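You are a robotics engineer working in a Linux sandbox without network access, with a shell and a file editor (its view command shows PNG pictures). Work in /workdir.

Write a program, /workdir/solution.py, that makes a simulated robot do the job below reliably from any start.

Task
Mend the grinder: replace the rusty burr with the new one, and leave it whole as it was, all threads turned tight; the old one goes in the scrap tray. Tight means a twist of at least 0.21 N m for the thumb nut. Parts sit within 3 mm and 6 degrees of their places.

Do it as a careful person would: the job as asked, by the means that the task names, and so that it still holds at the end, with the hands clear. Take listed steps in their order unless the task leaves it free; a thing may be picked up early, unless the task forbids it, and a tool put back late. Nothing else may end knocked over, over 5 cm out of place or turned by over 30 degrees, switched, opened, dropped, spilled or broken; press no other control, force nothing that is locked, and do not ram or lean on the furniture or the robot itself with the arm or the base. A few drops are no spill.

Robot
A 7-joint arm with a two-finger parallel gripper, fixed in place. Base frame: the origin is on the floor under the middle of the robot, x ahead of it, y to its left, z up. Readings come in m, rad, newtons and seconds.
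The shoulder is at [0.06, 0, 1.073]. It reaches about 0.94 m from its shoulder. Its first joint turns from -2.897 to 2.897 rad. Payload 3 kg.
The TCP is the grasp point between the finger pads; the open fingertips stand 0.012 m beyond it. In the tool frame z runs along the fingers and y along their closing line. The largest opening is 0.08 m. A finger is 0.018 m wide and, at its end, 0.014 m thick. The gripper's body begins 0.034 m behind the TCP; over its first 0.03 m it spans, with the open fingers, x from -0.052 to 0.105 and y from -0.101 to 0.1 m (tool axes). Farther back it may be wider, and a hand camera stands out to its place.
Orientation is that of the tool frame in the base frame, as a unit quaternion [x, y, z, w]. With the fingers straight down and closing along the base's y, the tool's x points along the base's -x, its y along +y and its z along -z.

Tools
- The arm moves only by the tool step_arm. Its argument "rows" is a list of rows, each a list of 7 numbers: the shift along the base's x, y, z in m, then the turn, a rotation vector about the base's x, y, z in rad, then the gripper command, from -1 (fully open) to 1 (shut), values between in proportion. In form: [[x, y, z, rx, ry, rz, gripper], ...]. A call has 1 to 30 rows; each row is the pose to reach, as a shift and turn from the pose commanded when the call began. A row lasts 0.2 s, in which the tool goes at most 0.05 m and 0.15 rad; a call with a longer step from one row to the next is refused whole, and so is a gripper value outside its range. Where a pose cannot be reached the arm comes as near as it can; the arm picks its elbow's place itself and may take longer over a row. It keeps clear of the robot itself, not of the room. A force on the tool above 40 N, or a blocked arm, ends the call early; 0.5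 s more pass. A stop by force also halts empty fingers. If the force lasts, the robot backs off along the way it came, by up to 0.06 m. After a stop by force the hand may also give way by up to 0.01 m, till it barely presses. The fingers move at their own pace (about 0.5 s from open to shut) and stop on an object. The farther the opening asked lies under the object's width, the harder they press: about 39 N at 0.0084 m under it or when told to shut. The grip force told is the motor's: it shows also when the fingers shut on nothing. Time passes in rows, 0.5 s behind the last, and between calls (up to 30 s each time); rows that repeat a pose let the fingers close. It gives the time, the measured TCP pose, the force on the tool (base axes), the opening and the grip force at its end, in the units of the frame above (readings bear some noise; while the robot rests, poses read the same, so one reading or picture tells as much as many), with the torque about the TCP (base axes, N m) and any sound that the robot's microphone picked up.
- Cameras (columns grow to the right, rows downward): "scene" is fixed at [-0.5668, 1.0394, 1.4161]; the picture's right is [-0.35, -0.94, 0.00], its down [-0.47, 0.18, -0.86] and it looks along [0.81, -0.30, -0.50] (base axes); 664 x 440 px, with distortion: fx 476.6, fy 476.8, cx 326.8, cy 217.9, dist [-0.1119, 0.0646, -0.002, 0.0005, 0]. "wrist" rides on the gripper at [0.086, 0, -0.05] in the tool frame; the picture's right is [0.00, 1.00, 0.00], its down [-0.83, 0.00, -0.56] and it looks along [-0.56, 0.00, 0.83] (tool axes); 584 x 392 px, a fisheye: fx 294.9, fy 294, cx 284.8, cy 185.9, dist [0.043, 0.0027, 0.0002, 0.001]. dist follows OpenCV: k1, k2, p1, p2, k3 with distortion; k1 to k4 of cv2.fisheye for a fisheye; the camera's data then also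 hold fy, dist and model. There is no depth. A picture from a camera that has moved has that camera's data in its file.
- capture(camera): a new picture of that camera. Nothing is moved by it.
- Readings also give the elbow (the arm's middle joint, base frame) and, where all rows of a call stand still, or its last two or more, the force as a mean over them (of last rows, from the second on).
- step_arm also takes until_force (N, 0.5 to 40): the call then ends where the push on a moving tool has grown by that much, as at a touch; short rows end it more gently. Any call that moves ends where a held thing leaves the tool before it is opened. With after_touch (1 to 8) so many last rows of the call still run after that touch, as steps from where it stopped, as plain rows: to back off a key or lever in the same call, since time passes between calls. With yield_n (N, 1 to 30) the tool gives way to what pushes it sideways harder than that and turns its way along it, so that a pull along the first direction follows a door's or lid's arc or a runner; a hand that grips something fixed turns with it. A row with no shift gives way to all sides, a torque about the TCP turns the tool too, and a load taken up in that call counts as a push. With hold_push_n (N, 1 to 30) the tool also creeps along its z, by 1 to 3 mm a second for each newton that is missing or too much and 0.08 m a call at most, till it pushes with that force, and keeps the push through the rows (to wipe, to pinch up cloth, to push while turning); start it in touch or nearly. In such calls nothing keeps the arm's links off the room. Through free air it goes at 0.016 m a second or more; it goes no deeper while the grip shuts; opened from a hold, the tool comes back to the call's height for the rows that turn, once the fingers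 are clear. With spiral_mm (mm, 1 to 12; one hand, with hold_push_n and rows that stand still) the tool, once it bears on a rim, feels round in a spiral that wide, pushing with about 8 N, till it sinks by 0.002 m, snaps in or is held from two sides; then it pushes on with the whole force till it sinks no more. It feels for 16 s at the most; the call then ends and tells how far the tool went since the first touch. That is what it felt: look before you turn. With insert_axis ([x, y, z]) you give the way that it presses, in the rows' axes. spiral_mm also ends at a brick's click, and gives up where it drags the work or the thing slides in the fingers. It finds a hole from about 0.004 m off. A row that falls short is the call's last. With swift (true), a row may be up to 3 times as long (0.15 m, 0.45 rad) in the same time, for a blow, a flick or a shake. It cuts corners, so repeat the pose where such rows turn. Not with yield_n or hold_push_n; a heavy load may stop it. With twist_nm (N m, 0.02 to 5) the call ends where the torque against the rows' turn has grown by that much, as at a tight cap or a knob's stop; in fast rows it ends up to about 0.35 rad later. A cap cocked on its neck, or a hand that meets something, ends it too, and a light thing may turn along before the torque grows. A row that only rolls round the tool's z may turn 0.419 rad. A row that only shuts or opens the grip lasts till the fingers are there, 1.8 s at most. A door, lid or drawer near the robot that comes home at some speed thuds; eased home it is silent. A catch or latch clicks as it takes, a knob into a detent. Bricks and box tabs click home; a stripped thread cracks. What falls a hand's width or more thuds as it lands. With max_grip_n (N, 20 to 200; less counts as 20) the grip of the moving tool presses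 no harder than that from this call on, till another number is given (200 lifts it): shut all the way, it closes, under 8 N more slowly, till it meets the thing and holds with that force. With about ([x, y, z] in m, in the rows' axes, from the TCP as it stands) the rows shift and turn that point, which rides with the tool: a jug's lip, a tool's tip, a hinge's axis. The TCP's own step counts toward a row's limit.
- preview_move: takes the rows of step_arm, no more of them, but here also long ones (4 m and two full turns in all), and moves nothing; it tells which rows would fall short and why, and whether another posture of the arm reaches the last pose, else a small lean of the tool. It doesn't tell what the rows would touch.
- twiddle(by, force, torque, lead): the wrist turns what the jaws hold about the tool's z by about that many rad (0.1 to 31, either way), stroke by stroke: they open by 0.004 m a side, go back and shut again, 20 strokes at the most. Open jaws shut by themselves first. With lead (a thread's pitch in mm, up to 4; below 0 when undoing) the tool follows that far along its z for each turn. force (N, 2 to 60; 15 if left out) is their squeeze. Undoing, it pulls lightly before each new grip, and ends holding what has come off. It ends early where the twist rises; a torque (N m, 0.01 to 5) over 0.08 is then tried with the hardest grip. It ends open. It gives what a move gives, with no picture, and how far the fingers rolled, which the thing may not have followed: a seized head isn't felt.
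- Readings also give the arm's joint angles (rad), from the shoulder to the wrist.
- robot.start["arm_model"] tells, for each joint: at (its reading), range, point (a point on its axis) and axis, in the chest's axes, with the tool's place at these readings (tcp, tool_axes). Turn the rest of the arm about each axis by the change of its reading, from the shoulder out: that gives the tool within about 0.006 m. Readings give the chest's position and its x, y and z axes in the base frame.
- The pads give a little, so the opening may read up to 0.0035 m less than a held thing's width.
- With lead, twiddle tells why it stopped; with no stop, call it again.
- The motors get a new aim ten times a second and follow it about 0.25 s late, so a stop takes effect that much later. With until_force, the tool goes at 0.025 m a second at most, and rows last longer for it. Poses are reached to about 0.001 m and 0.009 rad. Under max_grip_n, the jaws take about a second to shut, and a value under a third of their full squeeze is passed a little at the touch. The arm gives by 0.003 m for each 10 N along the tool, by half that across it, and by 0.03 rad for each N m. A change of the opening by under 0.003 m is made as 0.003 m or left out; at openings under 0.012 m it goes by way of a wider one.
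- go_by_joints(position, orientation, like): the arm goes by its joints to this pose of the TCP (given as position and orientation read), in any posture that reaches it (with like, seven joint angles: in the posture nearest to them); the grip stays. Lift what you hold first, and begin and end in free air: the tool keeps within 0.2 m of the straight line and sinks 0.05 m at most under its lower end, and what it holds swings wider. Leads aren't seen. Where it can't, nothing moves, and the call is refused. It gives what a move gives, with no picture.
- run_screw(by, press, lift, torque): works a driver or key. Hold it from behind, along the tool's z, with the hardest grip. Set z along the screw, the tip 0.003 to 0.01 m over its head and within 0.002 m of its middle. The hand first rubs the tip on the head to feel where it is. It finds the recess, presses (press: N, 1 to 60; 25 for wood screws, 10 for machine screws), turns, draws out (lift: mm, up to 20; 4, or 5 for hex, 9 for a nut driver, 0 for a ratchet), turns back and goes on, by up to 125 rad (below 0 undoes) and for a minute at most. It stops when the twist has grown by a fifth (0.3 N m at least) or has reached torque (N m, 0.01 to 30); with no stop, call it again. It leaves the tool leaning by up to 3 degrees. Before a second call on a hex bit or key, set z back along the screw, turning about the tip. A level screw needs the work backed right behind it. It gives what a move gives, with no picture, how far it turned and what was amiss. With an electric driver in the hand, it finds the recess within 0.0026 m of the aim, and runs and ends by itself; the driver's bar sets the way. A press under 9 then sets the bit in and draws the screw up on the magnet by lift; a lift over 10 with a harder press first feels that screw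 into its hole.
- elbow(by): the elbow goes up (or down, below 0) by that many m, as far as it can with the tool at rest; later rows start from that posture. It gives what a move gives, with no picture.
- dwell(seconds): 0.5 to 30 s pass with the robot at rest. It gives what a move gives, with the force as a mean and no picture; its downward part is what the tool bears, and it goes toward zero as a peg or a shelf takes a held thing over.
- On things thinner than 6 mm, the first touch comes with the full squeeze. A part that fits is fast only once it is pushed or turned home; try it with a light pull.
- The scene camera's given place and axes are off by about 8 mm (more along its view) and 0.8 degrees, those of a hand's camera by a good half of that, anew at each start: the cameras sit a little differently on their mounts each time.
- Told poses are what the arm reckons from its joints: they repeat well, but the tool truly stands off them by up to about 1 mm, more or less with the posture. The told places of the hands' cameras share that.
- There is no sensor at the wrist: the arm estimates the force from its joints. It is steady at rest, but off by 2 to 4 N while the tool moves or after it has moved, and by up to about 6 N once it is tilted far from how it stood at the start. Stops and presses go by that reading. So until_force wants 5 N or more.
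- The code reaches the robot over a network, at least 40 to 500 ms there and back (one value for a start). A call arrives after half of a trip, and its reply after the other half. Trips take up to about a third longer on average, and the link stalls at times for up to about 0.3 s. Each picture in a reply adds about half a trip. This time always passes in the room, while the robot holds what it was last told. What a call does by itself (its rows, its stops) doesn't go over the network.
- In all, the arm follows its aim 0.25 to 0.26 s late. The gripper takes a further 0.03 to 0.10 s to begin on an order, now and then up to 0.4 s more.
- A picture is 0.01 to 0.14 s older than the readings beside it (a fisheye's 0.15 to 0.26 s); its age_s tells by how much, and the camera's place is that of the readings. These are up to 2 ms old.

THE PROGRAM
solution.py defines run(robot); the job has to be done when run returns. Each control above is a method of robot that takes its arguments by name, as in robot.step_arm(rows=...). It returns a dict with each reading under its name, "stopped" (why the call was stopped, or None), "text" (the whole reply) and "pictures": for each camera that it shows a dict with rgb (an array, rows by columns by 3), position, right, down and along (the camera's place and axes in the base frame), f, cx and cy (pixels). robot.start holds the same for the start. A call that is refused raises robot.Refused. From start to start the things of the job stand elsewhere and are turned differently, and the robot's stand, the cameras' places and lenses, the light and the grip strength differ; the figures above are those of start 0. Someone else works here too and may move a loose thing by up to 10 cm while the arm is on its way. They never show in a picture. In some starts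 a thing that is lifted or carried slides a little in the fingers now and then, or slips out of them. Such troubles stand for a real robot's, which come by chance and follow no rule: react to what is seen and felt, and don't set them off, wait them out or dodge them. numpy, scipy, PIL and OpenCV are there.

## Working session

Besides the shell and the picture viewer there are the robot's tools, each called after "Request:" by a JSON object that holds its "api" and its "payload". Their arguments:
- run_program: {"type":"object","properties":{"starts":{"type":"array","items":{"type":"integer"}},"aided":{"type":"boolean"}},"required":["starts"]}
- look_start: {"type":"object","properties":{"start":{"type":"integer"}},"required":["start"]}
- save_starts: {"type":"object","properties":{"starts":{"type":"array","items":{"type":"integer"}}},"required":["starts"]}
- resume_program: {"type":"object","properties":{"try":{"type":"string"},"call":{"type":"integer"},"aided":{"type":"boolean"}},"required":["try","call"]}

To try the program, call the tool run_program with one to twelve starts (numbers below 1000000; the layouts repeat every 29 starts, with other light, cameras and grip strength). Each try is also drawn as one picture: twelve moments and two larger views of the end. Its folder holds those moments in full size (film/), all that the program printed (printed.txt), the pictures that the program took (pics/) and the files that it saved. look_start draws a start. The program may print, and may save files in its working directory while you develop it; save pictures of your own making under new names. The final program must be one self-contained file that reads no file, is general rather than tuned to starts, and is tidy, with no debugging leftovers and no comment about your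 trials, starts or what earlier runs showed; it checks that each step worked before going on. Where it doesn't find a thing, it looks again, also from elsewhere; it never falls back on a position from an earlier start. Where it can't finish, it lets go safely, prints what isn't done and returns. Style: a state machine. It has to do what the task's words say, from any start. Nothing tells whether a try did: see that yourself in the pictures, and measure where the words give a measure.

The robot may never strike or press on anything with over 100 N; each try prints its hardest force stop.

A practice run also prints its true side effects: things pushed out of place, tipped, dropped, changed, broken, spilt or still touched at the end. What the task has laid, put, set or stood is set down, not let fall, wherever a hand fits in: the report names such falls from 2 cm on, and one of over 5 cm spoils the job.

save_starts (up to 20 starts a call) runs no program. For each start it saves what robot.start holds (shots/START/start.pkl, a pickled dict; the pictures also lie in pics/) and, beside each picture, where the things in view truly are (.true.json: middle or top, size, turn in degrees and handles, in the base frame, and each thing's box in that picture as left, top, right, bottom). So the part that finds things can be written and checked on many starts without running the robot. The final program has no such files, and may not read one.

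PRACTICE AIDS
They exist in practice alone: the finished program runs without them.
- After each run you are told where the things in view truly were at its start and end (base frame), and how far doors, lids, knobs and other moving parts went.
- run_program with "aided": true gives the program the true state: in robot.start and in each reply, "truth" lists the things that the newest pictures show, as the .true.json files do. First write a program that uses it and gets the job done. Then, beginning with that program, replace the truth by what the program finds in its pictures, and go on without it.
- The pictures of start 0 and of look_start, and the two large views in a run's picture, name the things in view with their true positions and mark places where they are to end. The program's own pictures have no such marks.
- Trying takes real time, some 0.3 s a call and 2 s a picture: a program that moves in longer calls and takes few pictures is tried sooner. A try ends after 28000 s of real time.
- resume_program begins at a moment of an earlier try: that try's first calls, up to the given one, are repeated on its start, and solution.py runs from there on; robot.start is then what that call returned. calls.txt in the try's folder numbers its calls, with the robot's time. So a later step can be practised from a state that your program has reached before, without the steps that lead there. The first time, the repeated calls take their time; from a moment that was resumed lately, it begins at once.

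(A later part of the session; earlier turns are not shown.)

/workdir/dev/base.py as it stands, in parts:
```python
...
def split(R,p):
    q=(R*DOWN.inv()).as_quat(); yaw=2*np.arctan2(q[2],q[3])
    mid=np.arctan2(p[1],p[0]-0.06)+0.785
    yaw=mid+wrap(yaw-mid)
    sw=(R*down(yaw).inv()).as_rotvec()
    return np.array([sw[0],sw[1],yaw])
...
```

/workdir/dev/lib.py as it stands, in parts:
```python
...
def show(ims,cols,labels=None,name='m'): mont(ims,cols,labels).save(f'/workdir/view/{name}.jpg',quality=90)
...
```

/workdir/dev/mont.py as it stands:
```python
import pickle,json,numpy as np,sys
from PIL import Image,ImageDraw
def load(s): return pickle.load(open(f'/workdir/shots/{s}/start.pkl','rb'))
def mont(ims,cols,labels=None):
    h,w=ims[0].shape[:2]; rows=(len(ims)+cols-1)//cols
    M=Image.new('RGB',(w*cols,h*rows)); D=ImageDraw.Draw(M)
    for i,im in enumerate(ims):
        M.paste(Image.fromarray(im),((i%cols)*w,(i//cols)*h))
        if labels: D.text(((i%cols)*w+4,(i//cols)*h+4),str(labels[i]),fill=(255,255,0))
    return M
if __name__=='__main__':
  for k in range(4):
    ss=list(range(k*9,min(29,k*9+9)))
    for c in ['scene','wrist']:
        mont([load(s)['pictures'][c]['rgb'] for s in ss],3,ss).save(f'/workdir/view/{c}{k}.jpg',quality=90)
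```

```bash
cd /workdir && cat src/30_vision*
```

```text
# ------------------------------------------------------------------ vision

class Mount:
    """How a camera's true place differs from the told one: shift (3) and turn (3)."""

    def __init__(self):
        self.error = np.zeros(6)


class View:
    """A picture with its camera; hand lists the (shape, pose) pairs that ride in front of it."""

    def __init__(self, picture, mount, hand):
        self.rgb = np.asarray(picture["rgb"])[..., :3].astype(np.float32)
        axes = np.array([picture["right"], picture["down"], picture["along"]], float).T
        self.told = Pose(picture["position"], Rot.from_matrix(axes))
        self.focal = np.array([picture["f"], picture.get("fy", picture["f"])])
        self.centre = np.array([picture["cx"], picture["cy"]])
        self.dist = np.r_[picture.get("dist", []), np.zeros(5)]
        self.fisheye = picture.get("model") == "fisheye"
        self.mount, self.hand = mount, hand
        soft = cv2.GaussianBlur(self.rgb, (0, 0), 0.7)
        self.dx = cv2.Scharr(soft, cv2.CV_32F, 1, 0) / 32
        self.dy = cv2.Scharr(soft, cv2.CV_32F, 0, 1) / 32
        self.level = cv2.GaussianBlur(self.rgb.mean(2), (0, 0), 2.0)

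    def camera(self, change=0.0):
        return self.told.changed(self.mount.error + change)

    def project(self, points, change=0.0):
        q, k = self.camera(change).local(points), self.dist
        if self.fisheye:
            r = np.maximum(np.hypot(q[..., 0], q[..., 1]), 1e-9)
            t = np.arctan2(r, q[..., 2])
            s = t * t
            flat = q[..., :2] * (t * (1 + s * (k[0] + s * (k[1] + s * (k[2] + s * k[3])))) / r)[..., None]
        else:
            depth = np.maximum(q[..., 2], 1e-3)
            x, y = q[..., 0] / depth, q[..., 1] / depth
            s = np.minimum(x * x + y * y, 1.5)
            gain = 1 + s * (k[0] + s * (k[1] + s * k[4]))
            flat = np.stack([x * gain + 2 * k[2] * x * y + k[3] * (s + 2 * x * x),
                             y * gain + k[2] * (s + 2 * y * y) + 2 * k[3] * x * y], -1)
        return flat * self.focal + self.centre

    def shows(self, pixels, border=4):
        size = np.array(self.rgb.shape[1::-1])
        return ((pixels > border) & (pixels < size - 1 - border)).all(-1)

    def sees(self, point):
        pixel = self.project(point)
        return self.shows(pixel, 25) and self.clear[int(pixel[1]), int(pixel[0])]

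    def cover(self, things):
        """The pixels on which the (shape, pose) pairs appear."""
        mask = np.zeros(self.level.shape, np.uint8)
        for shape, pose in things:
            for cloud in shape.solids:
                points = pose(cloud)
                points = points[self.camera().local(points)[:, 2] > 0.015]
                if len(points):
                    cv2.fillConvexPoly(mask, cv2.convexHull(self.project(points).astype(np.int32)), 1)
        return mask > 0

    @cached_property
    def clear(self):
        """The pixels that the hand does not hide."""
        return ~grown(self.cover(self.hand), 14)

    @cached_property
    def colour(self):
        """Logarithms of red over green, of blue over green and of the brightness."""
        soft = cv2.GaussianBlur(self.rgb, (0, 0), 1.0) + 8
        return np.log(np.dstack([soft[..., 0] / soft[..., 1], soft[..., 2] / soft[..., 1], soft.mean(2)]))

    @cached_property
    def oddity(self):
        """How much each pixel differs from its wider surroundings."""
        around = cv2.medianBlur(self.rgb.astype(np.uint8), 61).astype(np.float32)
        return np.abs(np.log((cv2.GaussianBlur(self.rgb, (0, 0), 1.0) + 15) / (around + 15))).max(2)

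    def edge_points(self, shape, pose, others=()):
        """Visible outline points of a shape, with their pixels and normals."""
        camera = self.camera()
        points, tangents = shape.outline(pose.local(camera.p))
        world = pose(points)
        sight = camera.p - world
        far = length(sight)[:, None]
        steps = np.minimum(np.r_[2:70:2, 70:150:5] * MM, far - 0.025)
        rays = world[:, None] + (sight / far)[:, None] * steps[..., None]
        hidden = shape.contains(pose.local(rays), -0.4 * MM).any(1)
        for other, place in [*others, *self.hand]:
            hidden |= other.contains(place.local(rays), 0.8 * MM).any(1)
        pixels = self.project(world)
        way = self.project(pose(points + tangents * 1e-4)) - pixels
        normals = way[:, ::-1] * [1, -1] / np.maximum(length(way), 1e-9)[:, None]
        keep = ~hidden & self.shows(pixels)
        return points[keep], pixels[keep], normals[keep]

    def contrast(self, pixels, normals):
        """Strength of the edges across the normals; 1 is a faint edge."""
        across = (sample(self.dx, pixels) * normals[..., :1] + sample(self.dy, pixels) * normals[..., 1:])
        return length(across) / (1.5 + 0.035 * sample(self.level, pixels))

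    @cached_property
    def edge_maps(self):
        """For each of twelve directions, how surely an edge lies at or beside a pixel."""
        xx, xy, yy = ((a * b).sum(2) for a, b in ((self.dx, self.dx), (self.dx, self.dy), (self.dy, self.dy)))
        maps = []
        for angle in np.arange(12) * np.pi / 12:
            c, s = float(np.cos(angle)), float(np.sin(angle))
            power = np.maximum(c * c * xx + 2 * c * s * xy + s * s * yy, 0)
            strength = np.sqrt(power) / (1.5 + 0.035 * self.level)
            sure = np.clip((strength - 0.6) / (strength + 0.8), 0, 1) * (power / (xx + yy + 1e-3)) ** 4
            sure = 0.3 * sure + 0.7 * cv2.dilate(sure, np.ones((3, 3), np.uint8))
            sure[[0, -1]] = sure[:, [0, -1]] = 0
            maps.append(sure * 255)
        return np.array(maps, np.uint8)

    def nearest_edges(self, pixels, normals, reach):
        """Offset and strength of the best edge along each normal."""
        offsets = np.arange(-reach - 1, reach + 1.01, 0.5)
        profile = self.contrast(pixels[:, None] + normals[:, None] * offsets[:, None], normals[:, None])
        left, mid, right = profile[:, :-4], profile[:, 2:-2], profile[:, 4:]
        peak = (mid >= profile[:, 1:-3]) & (mid > profile[:, 3:-1])
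        worth = peak * np.sqrt(mid) * np.exp(-0.7 * (offsets[2:-2] / reach) ** 2)
        rows, best = np.arange(len(pixels)), worth.argmax(1)
        a, b, c = left[rows, best], mid[rows, best], right[rows, best]
        fine = np.clip(0.5 * (c - a) / np.maximum(2 * b - a - c, 1e-6), -0.6, 0.6)
        return offsets[2:-2][best] + fine, b * peak[rows, best]


def sample(image, pixels):
    grid = np.clip(pixels, -9, 9999).astype(np.float32)
    return cv2.remap(image, grid[..., 0], grid[..., 1], cv2.INTER_LINEAR, borderMode=cv2.BORDER_REPLICATE)


def grown(image, radius):
    disc = cv2.getStructuringElement(cv2.MORPH_ELLIPSE, (2 * radius + 1, 2 * radius + 1))
    return cv2.dilate(image.astype(np.float32), disc).astype(image.dtype)


def shrunk(mask, radius):
    return ~grown(~mask, radius)


def nearest_views(views, point, count):
    return sorted((view for view in views if view.sees(point)), key=lambda view: length(view.told.p - point))[:count]


def search(views, shape, guesses, span, others=(), keep=1):
    """Slide each guess sideways by up to span; give the best (score, pose) pairs."""
    found = []
    for guess in guesses:
        step = 2.0 * min(length(v.camera().p - guess.p) / v.focal[0] for v in views)
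        ticks = np.arange(-int(span / step), int(span / step) + 1) * step
        shifts = np.stack(np.meshgrid(ticks, ticks), -1).reshape(-1, 2).astype(np.float32)
        total, count = np.zeros(len(shifts)), 8
        for view in views:
            points, pixels, normals = view.edge_points(shape, guess, others)
            slope = np.array([view.project(guess(points) + d) - view.project(guess(points) - d)
                              for d in np.eye(3)[:2] * 5 * MM], np.float32) / (10 * MM)
            rows, columns = view.level.shape
            u = np.clip(shifts @ slope[..., 0] + (pixels[:, 0] + 0.5), 0, columns - 1).astype(int)
            v = np.clip(shifts @ slope[..., 1] + (pixels[:, 1] + 0.5), 0, rows - 1).astype(int)
            way = np.round(np.arctan2(normals[:, 1], normals[:, 0]) * 12 / np.pi).astype(int) % 12
            total += view.edge_maps[way, v, u].sum(1) / 255
            count += len(points)
        found.append((total.max() / count, guess.moved([*shifts[total.argmax()], 0])))
    return sorted(found, key=lambda pair: -pair[0])[:keep]


def match_edges(view, shape, pose, reach, others=()):
    """Pair outline points with edges: (points, pixels, normals, weights, offsets)."""
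    points, pixels, normals = view.edge_points(shape, pose, others)
    if len(points) == 0:
        return points, pixels, normals, np.zeros(0), np.zeros(0)
    offsets, strength = view.nearest_edges(pixels, normals, reach)
    return points, pixels + normals * offsets[:, None], normals, np.clip((strength - 0.6) / 0.9, 0, 1), offsets


def adjust(views, matches, base, state, slack, scale, pivot=0 * UP):
    """Robust least squares over a pose's change (6) and the camera mount's (6)."""
    def misses(x):
        pose = base.changed(x, pivot)
        return np.concatenate([((view.project(pose(m[0]), x[6:]) - m[1]) * m[2]).sum(1)
                               for view, m in zip(views, matches)])

    free = np.flatnonzero(slack)
    trust = np.concatenate([m[3] for m in matches])
    miss = misses(state)
    slopes = np.array([misses(state + 1e-5 * np.eye(12)[i]) - miss for i in free]).T / 1e-5 * slack[free]
    step = np.zeros(len(free))
    for width in (3 * scale, 2 * scale, scale, scale, scale):
        weight = 2 * trust / (1 + ((miss + slopes @ step) / width) ** 2) ** 2
        step = -np.linalg.solve(slopes.T * weight @ slopes + np.eye(len(free)),
                                slopes.T @ (weight * miss) + state[free] / slack[free])
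    state = state.copy()
    state[free] += step * slack[free]
    return state


def agreement(matches):
    """The share of the outline that lies on edges; a short outline counts for less."""
    return sum((m[3] * (np.abs(m[4]) < 0.9)).sum() for m in matches) / sum(len(m[3]) + 12 for m in matches)


def refine(views, shape, guess, slack, others=(), pivot=None, reaches=(4, 2.5, 1.5, 1.5)):
    """Fit a pose to the edges; slack is how far each of its six numbers may go.  Gives (agreement, pose)."""
    state, pose, slack = np.zeros(12), guess, np.r_[slack, np.zeros(6)]
    pivot = shape.middle if pivot is None else pivot
    for reach in reaches:
        matches = [match_edges(view, shape, pose, reach, others) for view in views]
        state = adjust(views, matches, guess, state, slack, reach / 2, pivot)
        pose = guess.changed(state, pivot)
    return agreement([match_edges(view, shape, pose, 1.5, others) for view in views]), pose


def best_fit(fits):
    """The best (agreement, pose) pair; the pose is None if there is none."""
    return max([*fits, (0.0, None)], key=lambda pair: pair[0])


def locate(views, shape, guesses, span, slack, others=(), keep=2):
    """Search round the guesses and refine: gives (agreement, pose)."""
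    found = search(views, shape, guesses, span, others, keep) if views else []
    return best_fit(refine(views, shape, pose, slack, others) for _, pose in found)


def calibrate(views, shape, guess, height_slack):
    """Find the camera's mount and a standing thing's pose together; gives (agreement, pose)."""
    mount, matches = views[0].mount, []
    for view in views:
        guesses = [guess.raised(dz * MM) for dz in range(-15, 16, 3)]
        _, pose = locate([view], shape, guesses, 30 * MM, leeway(9, 9, 1, 5))
        matches.append(match_edges(view, shape, pose, 1.5))
    slack = np.r_[leeway(20, height_slack / MM, 0, 9), leeway(8, 8, 1, 1)]
    state, mount.error = np.zeros(12), np.zeros(6)
    for scale in (20, 6, 3):
        state = adjust(views, matches, guess, state, slack, scale)
    mount.error, pose = state[6:], guess.changed(state)
    return np.median([agreement([match_edges(view, shape, pose, 1.5)]) for view in views]), pose


def leeway(sideways, upward, tilt, yaw):
    """The slack of a fit, from mm and degrees."""
    return np.array([sideways * MM, sideways * MM, upward * MM, tilt * DEG, tilt * DEG, yaw * DEG])


def spun(pose, angles):
    """The pose turned about its own axis by each of these degrees."""
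    return [pose * Pose(r=spin(angle * DEG)) for angle in angles]
```

```bash
cd /workdir && ls runs/077_start128/pics/ | grep png | tr '\n' ' '; cat > /tmp/a.py <<'E'
exec(open('/workdir/dev/lib.py').read())
from PIL import Image
fs=sorted(glob.glob('/workdir/runs/077_start128/pics/*wrist.png'),key=lambda f:int(f.split('/')[-1].split('_')[0]))
fs=[f for f in fs if 268<int(f.split('/')[-1].split('_')[0])<330]
show([np.array(Image.open(f))[...,:3] for f in fs][:12],3,[f[-13:-10] for f in fs][:12])
E
python3 /tmp/a.py
```

```text
000_scene.png 000_wrist.png 005_wrist.png 007_wrist.png 009_wrist.png 012_wrist.png 014_wrist.png 017_wrist.png 019_wrist.png 022_wrist.png 026_wrist.png 029_wrist.png 033_wrist.png 037_wrist.png 040_wrist.png 044_wrist.png 059_wrist.png 062_wrist.png 067_wrist.png 164_wrist.png 165_wrist.png 173_wrist.png 178_wrist.png 185_wrist.png 186_wrist.png 198_wrist.png 201_wrist.png 206_wrist.png 213_wrist.png 214_wrist.png 223_wrist.png 227_wrist.png 233_wrist.png 234_wrist.png 242_wrist.png 247_wrist.png 254_wrist.png 257_wrist.png 264_wrist.png 268_wrist.png 275_wrist.png 285_wrist.png 289_wrist.png 294_wrist.png 301_wrist.png 309_wrist.png 313_wrist.png 317_wrist.png 326_wrist.png 329_wrist.png 334_wrist.png 341_wrist.png 348_wrist.png 352_wrist.png 356_wrist.png 364_wrist.png 371_wrist.png 375_wrist.png 379_wrist.png 386_wrist.png 393_wrist.png 397_wrist.png 401_wrist.png 465_wrist.png 468_wrist.png 480_wrist.png 
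```

View /workdir/view/m.jpg

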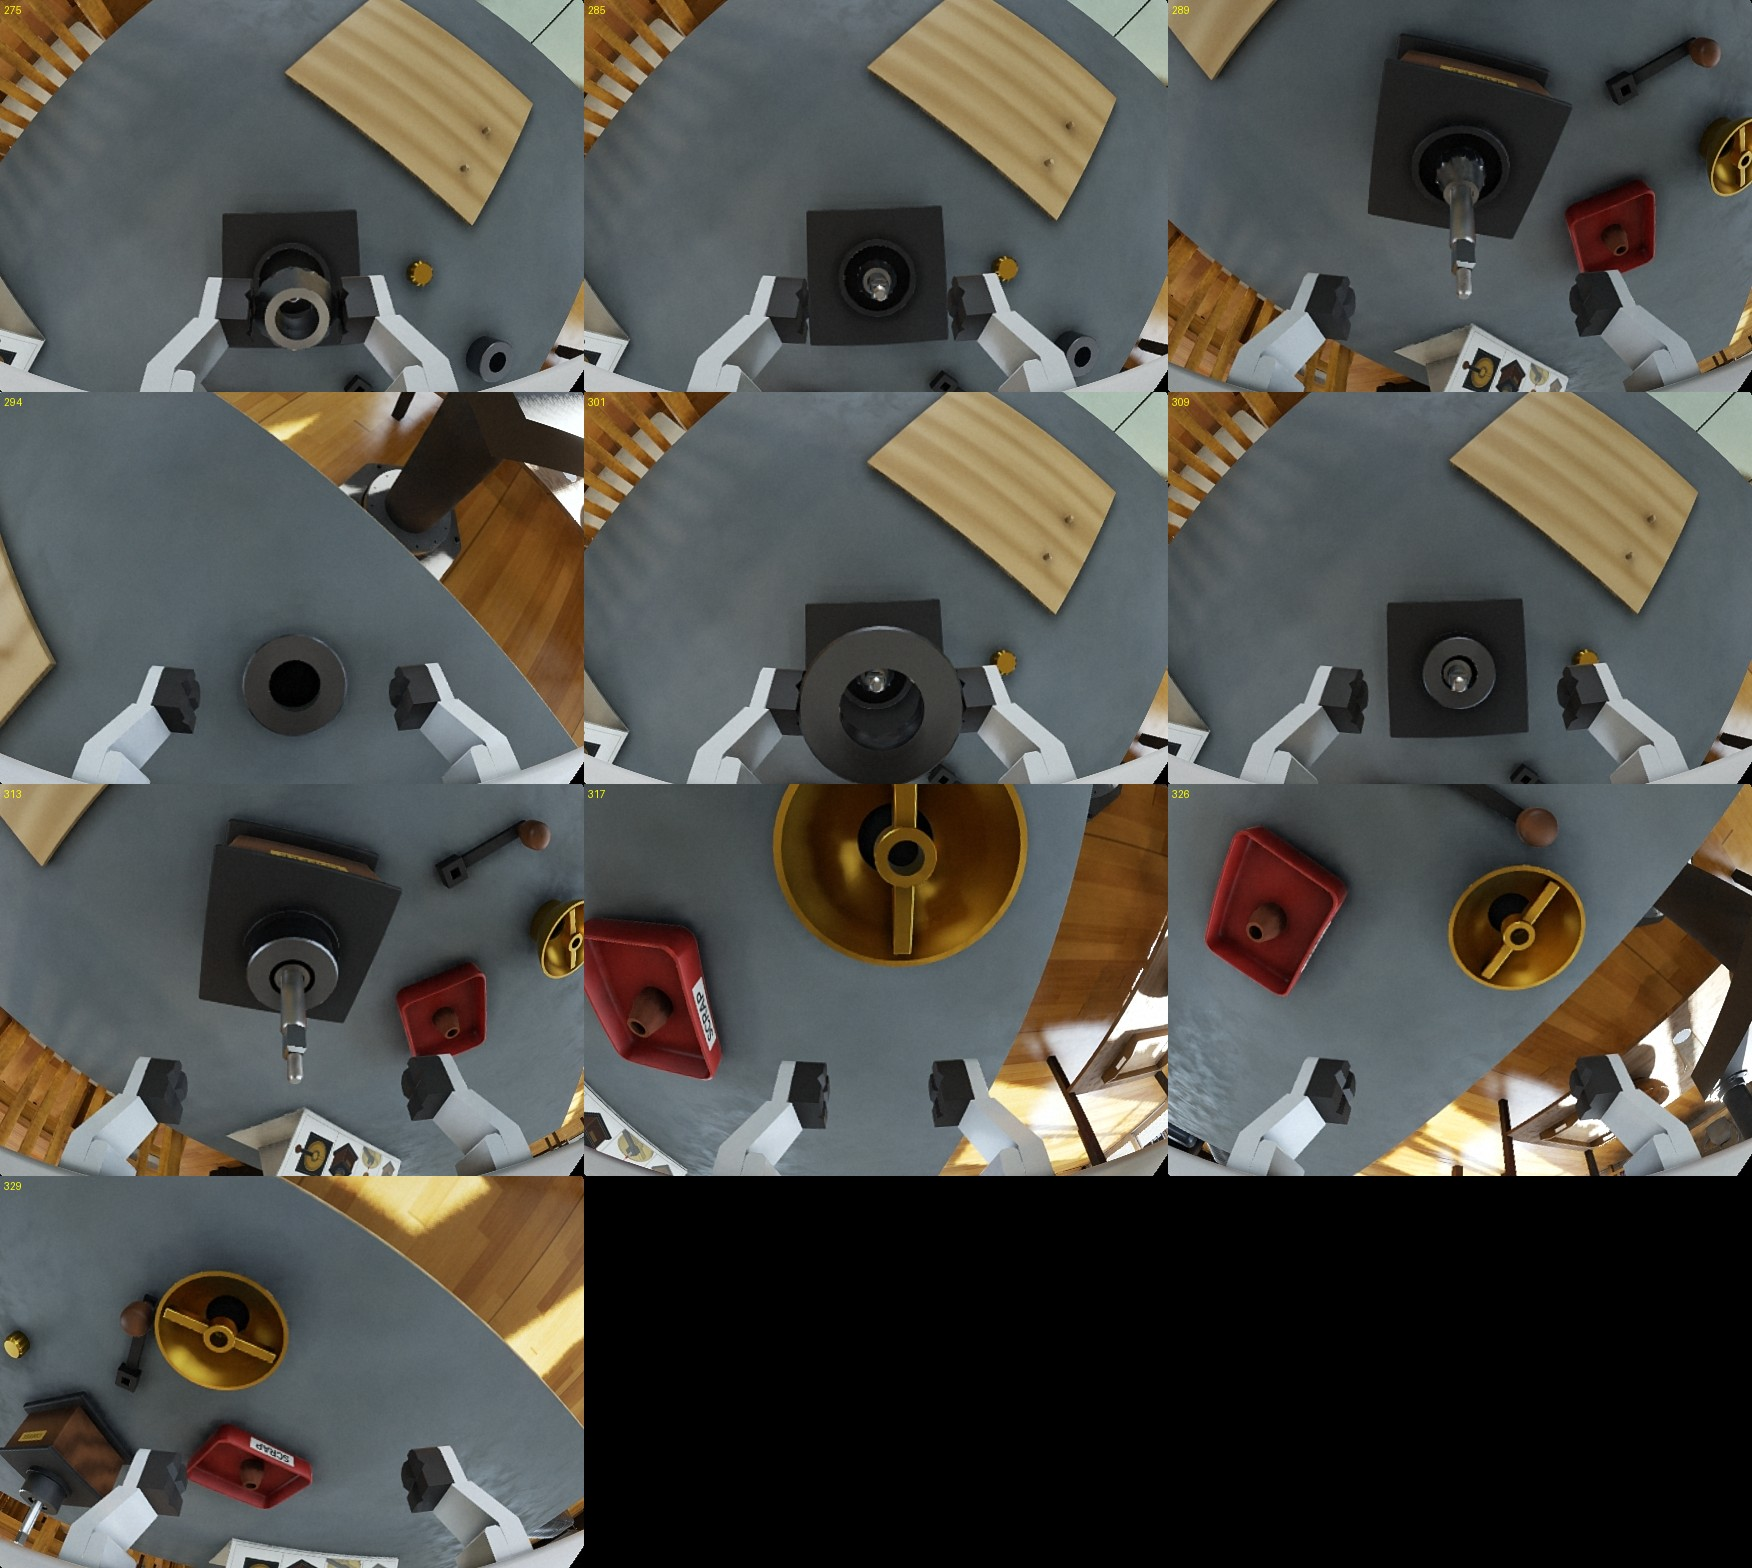

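```bash
cd /workdir && cat > /tmp/a.py <<'E'
exec(open('/workdir/dev/lib.py').read())
from PIL import Image
fs=sorted(glob.glob('/workdir/runs/077_start128/pics/*wrist.png'),key=lambda f:int(f.split('/')[-1].split('_')[0]))
fs=[f for f in fs if int(f.split('/')[-1].split('_')[0]) in (198,201,334,341,348,352)]
show([np.array(Image.open(f))[...,:3] for f in fs][:12],3,[f[-13:-10] for f in fs][:12])
E
python3 /tmp/a.py
```

```text
(no output)
```

View /workdir/view/m.jpg

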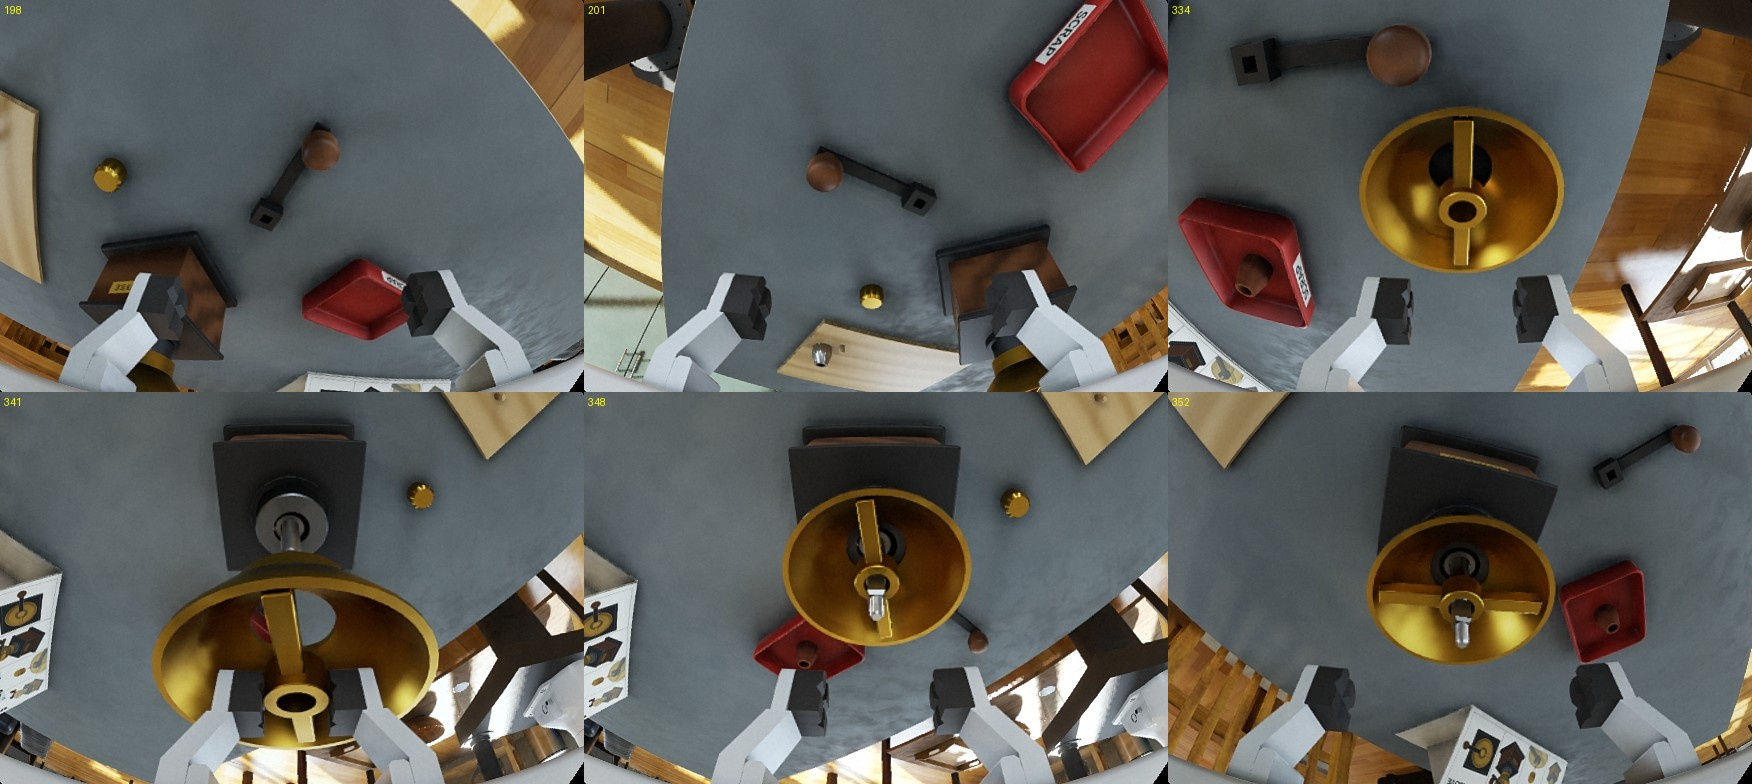

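```bash
cd /workdir && cat src/40_arm* | sed -n 1,330p; cat dev/ed.py; cat dev/trace.py dev/drop.py; ls -d runs/*/log.pkl | wc -l
```

```text
# --------------------------------------------------------------------- arm

class Trouble(Exception):
    """A step did not go as it should."""


class HeldBack(Trouble):
    """The hand, or what it holds, is caught on something."""


class Shifted(Trouble):
    """The table is no longer as it was surveyed."""


def bearing(point):
    return azimuth(point - SHOULDER)


def hand_angles(tool):
    """Split a tool orientation into a swing (x, y) and a yaw within the wrist's range."""
    q = (tool.r * FINGERS_DOWN.inv()).as_quat()
    middle = bearing(tool.p) + WRIST_MIDDLE
    yaw = middle + wrap(2 * np.arctan2(q[2], q[3]) - middle)
    return np.r_[(tool.r * hand_turn(yaw).inv()).as_rotvec()[:2], yaw]


def wrist_twist(tool):
    return abs(hand_angles(tool)[2] - bearing(tool.p) - WRIST_MIDDLE)


class Posture:
    """How the arm stands, with its elbow up, when the tool has a given pose."""

    def __init__(self, tool):
        upper, lower = np.hypot(UPPER_ARM, ELBOW_OFFSET), np.hypot(LOWER_ARM, ELBOW_OFFSET)
        cosine, sine = np.cos(WRIST_ROLLS)[:, None], np.sin(WRIST_ROLLS)[:, None]
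        out, hinge = sine * tool.m[:, 1] - cosine * tool.m[:, 0], sine * tool.m[:, 0] + cosine * tool.m[:, 1]
        wrist = tool.p - HAND_LENGTH * tool.axis - WRIST_OFFSET * out - SHOULDER
        span, pan = np.clip(length(wrist), 0.1, upper + lower - 1e-6), azimuth(wrist.T)
        drop = np.arccos(wrist[:, 2] / length(wrist))
        pitches = [drop + side * (np.arccos((near ** 2 + span ** 2 - far ** 2) / (2 * near * span))
                                  + np.arcsin(ELBOW_OFFSET / near))
                   for side, near, far in ((-1, upper, lower), (1, lower, upper))]
        along = np.c_[np.sin(pitches[1]) * np.cos(pan), np.sin(pitches[1]) * np.sin(pan), np.cos(pitches[1])]
        askew, bend = np.abs((along * hinge).sum(1)), np.arctan2((along * out).sum(1), along @ tool.axis)
        i = np.argmin(askew - 0.05 * bend)
        upright = Rot.from_euler("ZY", [pan[i], pitches[1][i]])
        roll = wrap(azimuth(upright.inv().apply(hinge[i])) - np.pi / 2)
        self.joints = [pan[i], pitches[0][i], 0.0, pitches[1][i] - pitches[0][i], roll, bend[i], WRIST_ROLLS[i]]
        self.forearm = Pose(SHOULDER + wrist[i], upright * spin(roll))
        self.slack = upper + lower - length(wrist[i])
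        self.possible = -2 * MM < self.slack < 0.46 and askew[i] < 0.05 and abs(roll) < 2.6 and -0.4 < bend[i] < 2.2


def strain(tool):
    """How awkward a tool pose is for the arm; infinite where it is out of reach."""
    posture, twist = Posture(tool), wrist_twist(tool)
    if twist > WRIST_SPAN or posture.joints[0] > LEFTMOST or not posture.possible:
        return np.inf
    roll, bend = posture.joints[4:6]
    return (0.15 * twist + 0.3 * abs(roll) + 3 * max(0.55 - bend, 0)
            + 25 * max(0.05 - posture.slack, posture.slack - 0.38, 0))


def within_reach(tool, margin=2 * MM):
    """The tool pose, drawn in toward the shoulder if it is too far out."""
    return tool.moved(heading(bearing(tool.p)) * 1.1 * min(Posture(tool).slack - margin, 0))


def way_out(tool):
    """The steepest way up that runs between the jaws, for each metre of height."""
    across = tool.m[:, 1]
    return (UP - across[2] * across) / (1 - across[2] ** 2)


def backed_off(tool, height):
    return tool.moved(way_out(tool) * height)


def way_between(start, end, stride):
    a, b = hand_angles(start), hand_angles(end)
    count = int(max(length(end.p - start.p) / stride, length(b - a) / 0.13)) + 1
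    poses = []
    for share in np.arange(1, count + 1) / count:
        x, y, yaw = a + share * (b - a)
        poses.append(Pose(start.p + share * (end.p - start.p), Rot.from_rotvec([x, y, 0]) * hand_turn(yaw)))
    return poses


class Arm:
    """The robot's controls, its latest readings and what it holds."""

    def __init__(self, robot):
        self.robot, self.mount, self.grip = robot, Mount(), -1.0
        self.held, self.in_hand = None, None
        self._note(robot.start)

    def _note(self, reply):
        self.pose = Pose(reply["position"], Rot.from_quat(reply["orientation"]))
        self.opening, self.twist, self.joints = reply["opening"], reply["wrist_torque"][2], reply["joint angles"]
        return reply

    def call(self, control, **arguments):
        try:
            return self._note(getattr(self.robot, control)(**arguments))
        except self.robot.Refused as refusal:
            raise Trouble(f"{control} was refused: {refusal}") from refusal

    def riders(self, tool):
        """The hand and what it holds, as (shape, pose) pairs at that tool pose."""
        return [(hand_shape(self.opening), tool)] + ([(self.held.shape, tool * self.in_hand)] if self.held else [])

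    def look(self):
        return View(self.robot.capture(camera="wrist")["pictures"]["wrist"], self.mount, self.riders(self.pose))

    def jaws_empty(self):
        return self.opening < (1 - self.grip) * 0.04 + (4 * MM if self.grip < 1 else 1.2 * MM)

    def rows(self, steps, **options):
        """Run rows of six numbers with the present grip; gives why they were stopped."""
        reply = self.call("step_arm", rows=[[*map(float, step), self.grip] for step in steps], **options)
        if self.held and self.jaws_empty():
            raise Trouble(f"the {self.held.name} has slipped out of the fingers")
        if "leant on" in reply["text"] and steps[-1][2] <= 0:
            raise Trouble("the arm has touched something")
        return reply["stopped"]

    def jaws(self, width):
        grip = float(np.clip(1 - width / 0.04, -1, 1))
        if grip != self.grip:
            self.grip = grip
            self.rows(np.zeros((2, 6)))

    def release(self, width):
        self.held = None
        self.jaws(width)

    def go(self, *goals, stride=0.04, rest=1, careful_below=0.0):
        """Move through free air along straight lines; under a given height, slowly."""
        poses = [self.pose]
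        for goal in goals:
            for pose in way_between(poses[-1], goal, stride):
                poses += way_between(poses[-1], pose, 0.012) if pose.p[2] < careful_below else [pose]
        for first in range(1, len(poses), 28):
            start, leg = self.pose, poses[first:first + 28]
            stopped = self.rows([[*(pose.p - start.p), *(pose.r * start.r.inv()).as_rotvec()]
                                 for pose in leg + leg[-1:] * rest])
            miss = self.pose.inv() * leg[-1]
            if stopped or length(miss.p) > 0.012 or miss.r.magnitude() > 0.1:
                raise Trouble(f"the arm did not arrive ({stopped or 'out of reach'})")

    def aim(self, goal):
        """Make a short, exact move."""
        self.go(goal, stride=0.012)
        shift, turn = goal.p - self.pose.p, (goal.r * self.pose.r.inv()).as_rotvec()
        if length(shift[:2]) > 0.5 * MM or length(turn) > 0.7 * DEG:
            self.rows([0.6 * np.r_[shift, turn]] * 2)

    def lift(self, z, way=UP):
        """Go straight up, unless the hand is held back."""
        rise = z - self.pose.p[2]
        if rise <= MM:
            return
        count = min(int(rise / 0.014) + 1, 28)
        steps = [[*way * rise * min(k / count, 1), 0, 0, 0] for k in range(1, count + 2)]
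        if self.rows(steps, until_force=11):
            raise HeldBack("the hand was held back on its way up")

    def lower(self, z, stride=0.004, way=UP):
        """Go straight down until z or until the hand bears on something; gives how far it is from z."""
        while True:
            before = self.pose.p[2]
            count = min(int(abs(before - z) / stride) + 6, 30)
            shares = np.sin(np.arange(1, count + 1) / count * np.pi / 2) ** 2
            stopped = self.rows([[*way * (z - before) * share, 0, 0, 0] for share in shares], until_force=7)
            if not stopped or before - self.pose.p[2] < 1.5 * MM or self.pose.p[2] < z + MM:
                return self.pose.p[2] - z

    def push(self, shift):
        """Go slowly by that much, unless the hand meets something heavy."""
        self.rows([[*shift * share, 0, 0, 0] for share in np.linspace(0.05, 1, 20)], until_force=9)

    def feel_for_hole(self):
        self.rows(np.zeros((2, 6)), hold_push_n=7, spiral_mm=4, insert_axis=[0, 0, -1])

    def roll(self, angle, pace=0.4, rise=0.0, **options):
        """Turn about the vertical, by pace in each row; gives why it was stopped."""
        count, axis = int(abs(angle) / pace) + 1, -self.pose.axis
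        return self.rows([np.r_[UP * rise, axis * angle] * k / count for k in range(1, count + 1)], **options)

    def tug(self):
        """Pull lightly; gives whether what is gripped comes along."""
        z = self.pose.p[2]
        self.rows([[0, 0, 4 * MM, 0, 0, 0]] * 2)
        came = self.pose.p[2] - z > 1.3 * MM
        if not came:
            self.rows([[0, 0, -4 * MM, 0, 0, 0]])
        return came

    def awry(self):
        """Whether the forearm lies much otherwise than the planning takes it to."""
        forearm = Rot.from_euler("ZYZ", self.joints[:3]) * Rot.from_euler("YZ", self.joints[3:5])
        return (forearm.inv() * Posture(self.pose).forearm.r).magnitude() > 0.35

    def tool_at(self, joints):
        """The tool's pose at these joint angles."""
        model, link = self.robot.start["arm_model"], Pose(self.robot.start["chest position"])
        for angle, at, point, axis in zip(joints, model["at"], model["point"], model["axis"]):
            link = link.changed(np.r_[0, 0, 0, np.multiply(axis, angle - at)], np.array(point))
        return link * Pose(model["tcp"], Rot.from_matrix(np.transpose(model["tool_axes"])))

    def compose(self, tool, joints):
        """Go by the joints to a tool pose, in the posture nearest to these angles."""
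        self.call("go_by_joints", position=tool.p.tolist(), orientation=tool.r.as_quat().tolist(),
                  like=[float(angle) for angle in joints])

    def wind_along(self, route):
        """Take the last of these postures; where there is no direct way, by way of those before it."""
        *before, last = route
        try:
            self.compose(self.tool_at(last), last)
        except Trouble:
            if not before:
                raise
            self.wind_along(before)
            self.compose(self.tool_at(last), last)
def sub(f,a,b):
    f='/workdir/'+f; s=open(f).read(); assert s.count(a)==1,(f,a,s.count(a)); open(f,'w').write(s.replace(a,b))
def between(f,a,b,new):
    f='/workdir/'+f; s=open(f).read(); i=s.index(a); j=s.index(b,i+1) if b else len(s); open(f,'w').write(s[:i]+new+s[j:])


# ---- dev trace
np.set_printoptions(precision=1,suppress=True,linewidth=200)
_tf=open('trace.txt','w')
_TN={'new burr':('new burr',.015),'rusty burr':('rusty burr',.015),'ring burr':('ring burr',.016),'hopper':('bean hopper',.024),'crank':('grinder crank',.019),'thumb nut':('thumb nut',.009)}
_J=[None]
def _p(*a):
    j=_J[0]; print('#%d'%(len(j.arm.robot.log)-1),*a,file=_tf,flush=True)
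def _err(part,pose):
    if pose is None: return 'none'
    t=_J[0].arm.robot.truth.get(_TN[part.name][0]); c=pose([.043*(part.name=='crank'),0,_TN[part.name][1]])
    s='%s tilt %.1f'%(c*1e3,pose.tilt/DEG)
    return s+(' | err %s tilt %s'%((c-t['centre'])*1e3,t['tilt'])+(' dyaw %.1f'%(wrap(pose.yaw-t['yaw']*DEG)/DEG) if part.keyed else '') if t else '')
_last={}
def _keep(n):
    f=globals()[n]
    def g(*a,**k):
        r=f(*a,**k); _last[n]=r; return r
    globals()[n]=g
for _n in('locate','best_fit','calibrate'): _keep(_n)
def _wrap(c,n,fn):
    f=getattr(c,n)
    def g(s,*a,**k):
        if isinstance(s,Job): _J[0]=s
        try: r=f(s,*a,**k)
        except Trouble as e:
            _p(n,'TROUBLE',e,'%.2f'%_last.get('best_fit',[0])[0]); raise
        m=fn(s,r,*a)
        if m is not None: _p(n,m)
        return r
    setattr(c,n,g)
def _body(s):
    t=s.arm.robot.truth.get('hand grinder body'); b=s.bench.body
    return '%s %.1f'%(b.p*1e3,b.yaw/DEG)+(' | err %s %.1f'%((b.p-t['centre']+UP*.09)*1e3,wrap(b.yaw-t['yaw']*DEG)/DEG) if t else '')
def _t(s): return [o['t'] for _,_,o in s.arm.robot.log if 't' in o][-1]
for _s in State:
    if _s.name not in('DONE','CHOOSE','SURVEY','CALIBRATE'): _wrap(Job,_s.name.lower(),lambda s,r:'== done t %.0f'%_t(s))
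_wrap(Job,'survey',lambda s,r:'%.2f '%_last['best_fit'][0]+_body(s))
_wrap(Job,'calibrate',lambda s,r:'%.2f '%_last['calibrate'][0]+_body(s)+' mount %s'%(s.arm.mount.error*1e3))
_wrap(Hands,'follow_body',lambda s,r,v:'%.2f '%_last['locate'][0]+_body(s))
_wrap(Hands,'follow_part',lambda s,r,p,v:'%s %s %.2f '%(p.name,r,_last['locate'][0])+_err(p,_last['locate'][1]))
_wrap(Hands,'follow_hold',lambda s,r,v:'%s %.2f off %s lean %.1f '%(s.arm.held.name,_last['best_fit'][0],s.arm.pose.r.apply(s.arm.in_hand(UP*s.arm.held.hold)-GRIP_POINT)*1e3,np.arctan2(s.arm.in_hand.axis[0],-s.arm.in_hand.axis[2])/DEG)+_err(s.arm.held,s.arm.pose*s.arm.in_hand).split('tilt',1)[1])
_wrap(Hands,'examine',lambda s,r,p,pl,*a:'%s %.2f '%(p.name,r[0])+_err(p,r[1]))
_wrap(Hands,'inspect_seat',lambda s,r,p,v:'%s %s %.2f amiss %s '%(p.name,r,_last['locate'][0],p.amiss)+_err(p,_last['locate'][1]))
_wrap(Hands,'regain_posture',lambda s,r:'')
_wrap(Hands,'nut_stroke',lambda s,r,y:'%s %.0f proud %.1f'%(int(r),(y-hand_angles(s.arm.pose)[2])/DEG,s.bench.nut.proud*1e3) if abs(y-hand_angles(s.arm.pose)[2]-np.pi)>.05 else None)
_wrap(Hands,'follow_tray',lambda s,r,v:'%.2f'%_last['locate'][0])
_wrap(Hands,'nut_twist',lambda s,r:'%.2f'%r)
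_wrap(Hands,'crank_skew',lambda s,r:'%.1f fit %.2f body %.2f '%(r/DEG,_last['best_fit'][0],_last['locate'][0])+_body(s)+' true %s'%[s.arm.robot.truth.get(n,{}).get('yaw') for n in('hand grinder body','grinder crank')])
_wrap(Hands,'feel_nut_top',lambda s,r:'%.4f'%r)
_wrap(Arm,'feel_for_hole',lambda s,r:'%s'%(s.pose.p*1e3))
_wrap(Arm,'lower',lambda s,r,*a:'%.1f %s'%(r*1e3,s.pose.p*1e3) if s.held else None)
_wrap(Bench,'best_grip',lambda s,r,p:r and '%s w %.0f angles %s'%(p.name,r.width*1e3,hand_angles(r.tool)/DEG))
_wrap(Bench,'parking',lambda s,r,p,*a:'%s cost %.1f'%(p.name,r[0]))


# ---- dev: let carried parts fall at random moments (practice of the recovery only)
_left=[4]; _rng=[None]
def _step(s,**kw):
    f=_Rec.__getattr__(s,'step_arm'); j=_J[0]; rows=kw['rows']
    if _rng[0] is None: _rng[0]=np.random.default_rng(int(abs(sum(s.start['joint angles']))*1e3+s.start['pictures']['wrist']['f']*1e3))
    r=_rng[0]
    if j and j.arm.held and _left[0] and len(rows)>6 and length(np.array(rows[-1][:3]))>.06 and 'until_force' not in kw and r.random()<.17:
        _left[0]-=1; k=int(r.integers(1,len(rows)-3)); g=max(1-(j.arm.opening+.008)/.04,-1)
        f(rows=rows[:k]+[x[:6]+[g] for x in rows[k:k+2]])
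        o=f(rows=[[0]*6+[rows[0][6]]]*2); t=s.truth.get(_TN[j.arm.held.name][0])
        _p('DROP',j.arm.held.name,'at',(o['position']-j.bench.body.p)*1e3,'lands',t and ((t['centre']-j.bench.body.p)*1e3,t['tilt']))
        return o
    return f(**kw)
_Rec.step_arm=_step
Job.tighten=lambda s: State.FINISH
Job.MOST_TROUBLES=12
_print=print
def print(*a,**k):
    if k or str(a[0]).startswith(('not done','the grinder is')): _print(*a,**k)
158
```

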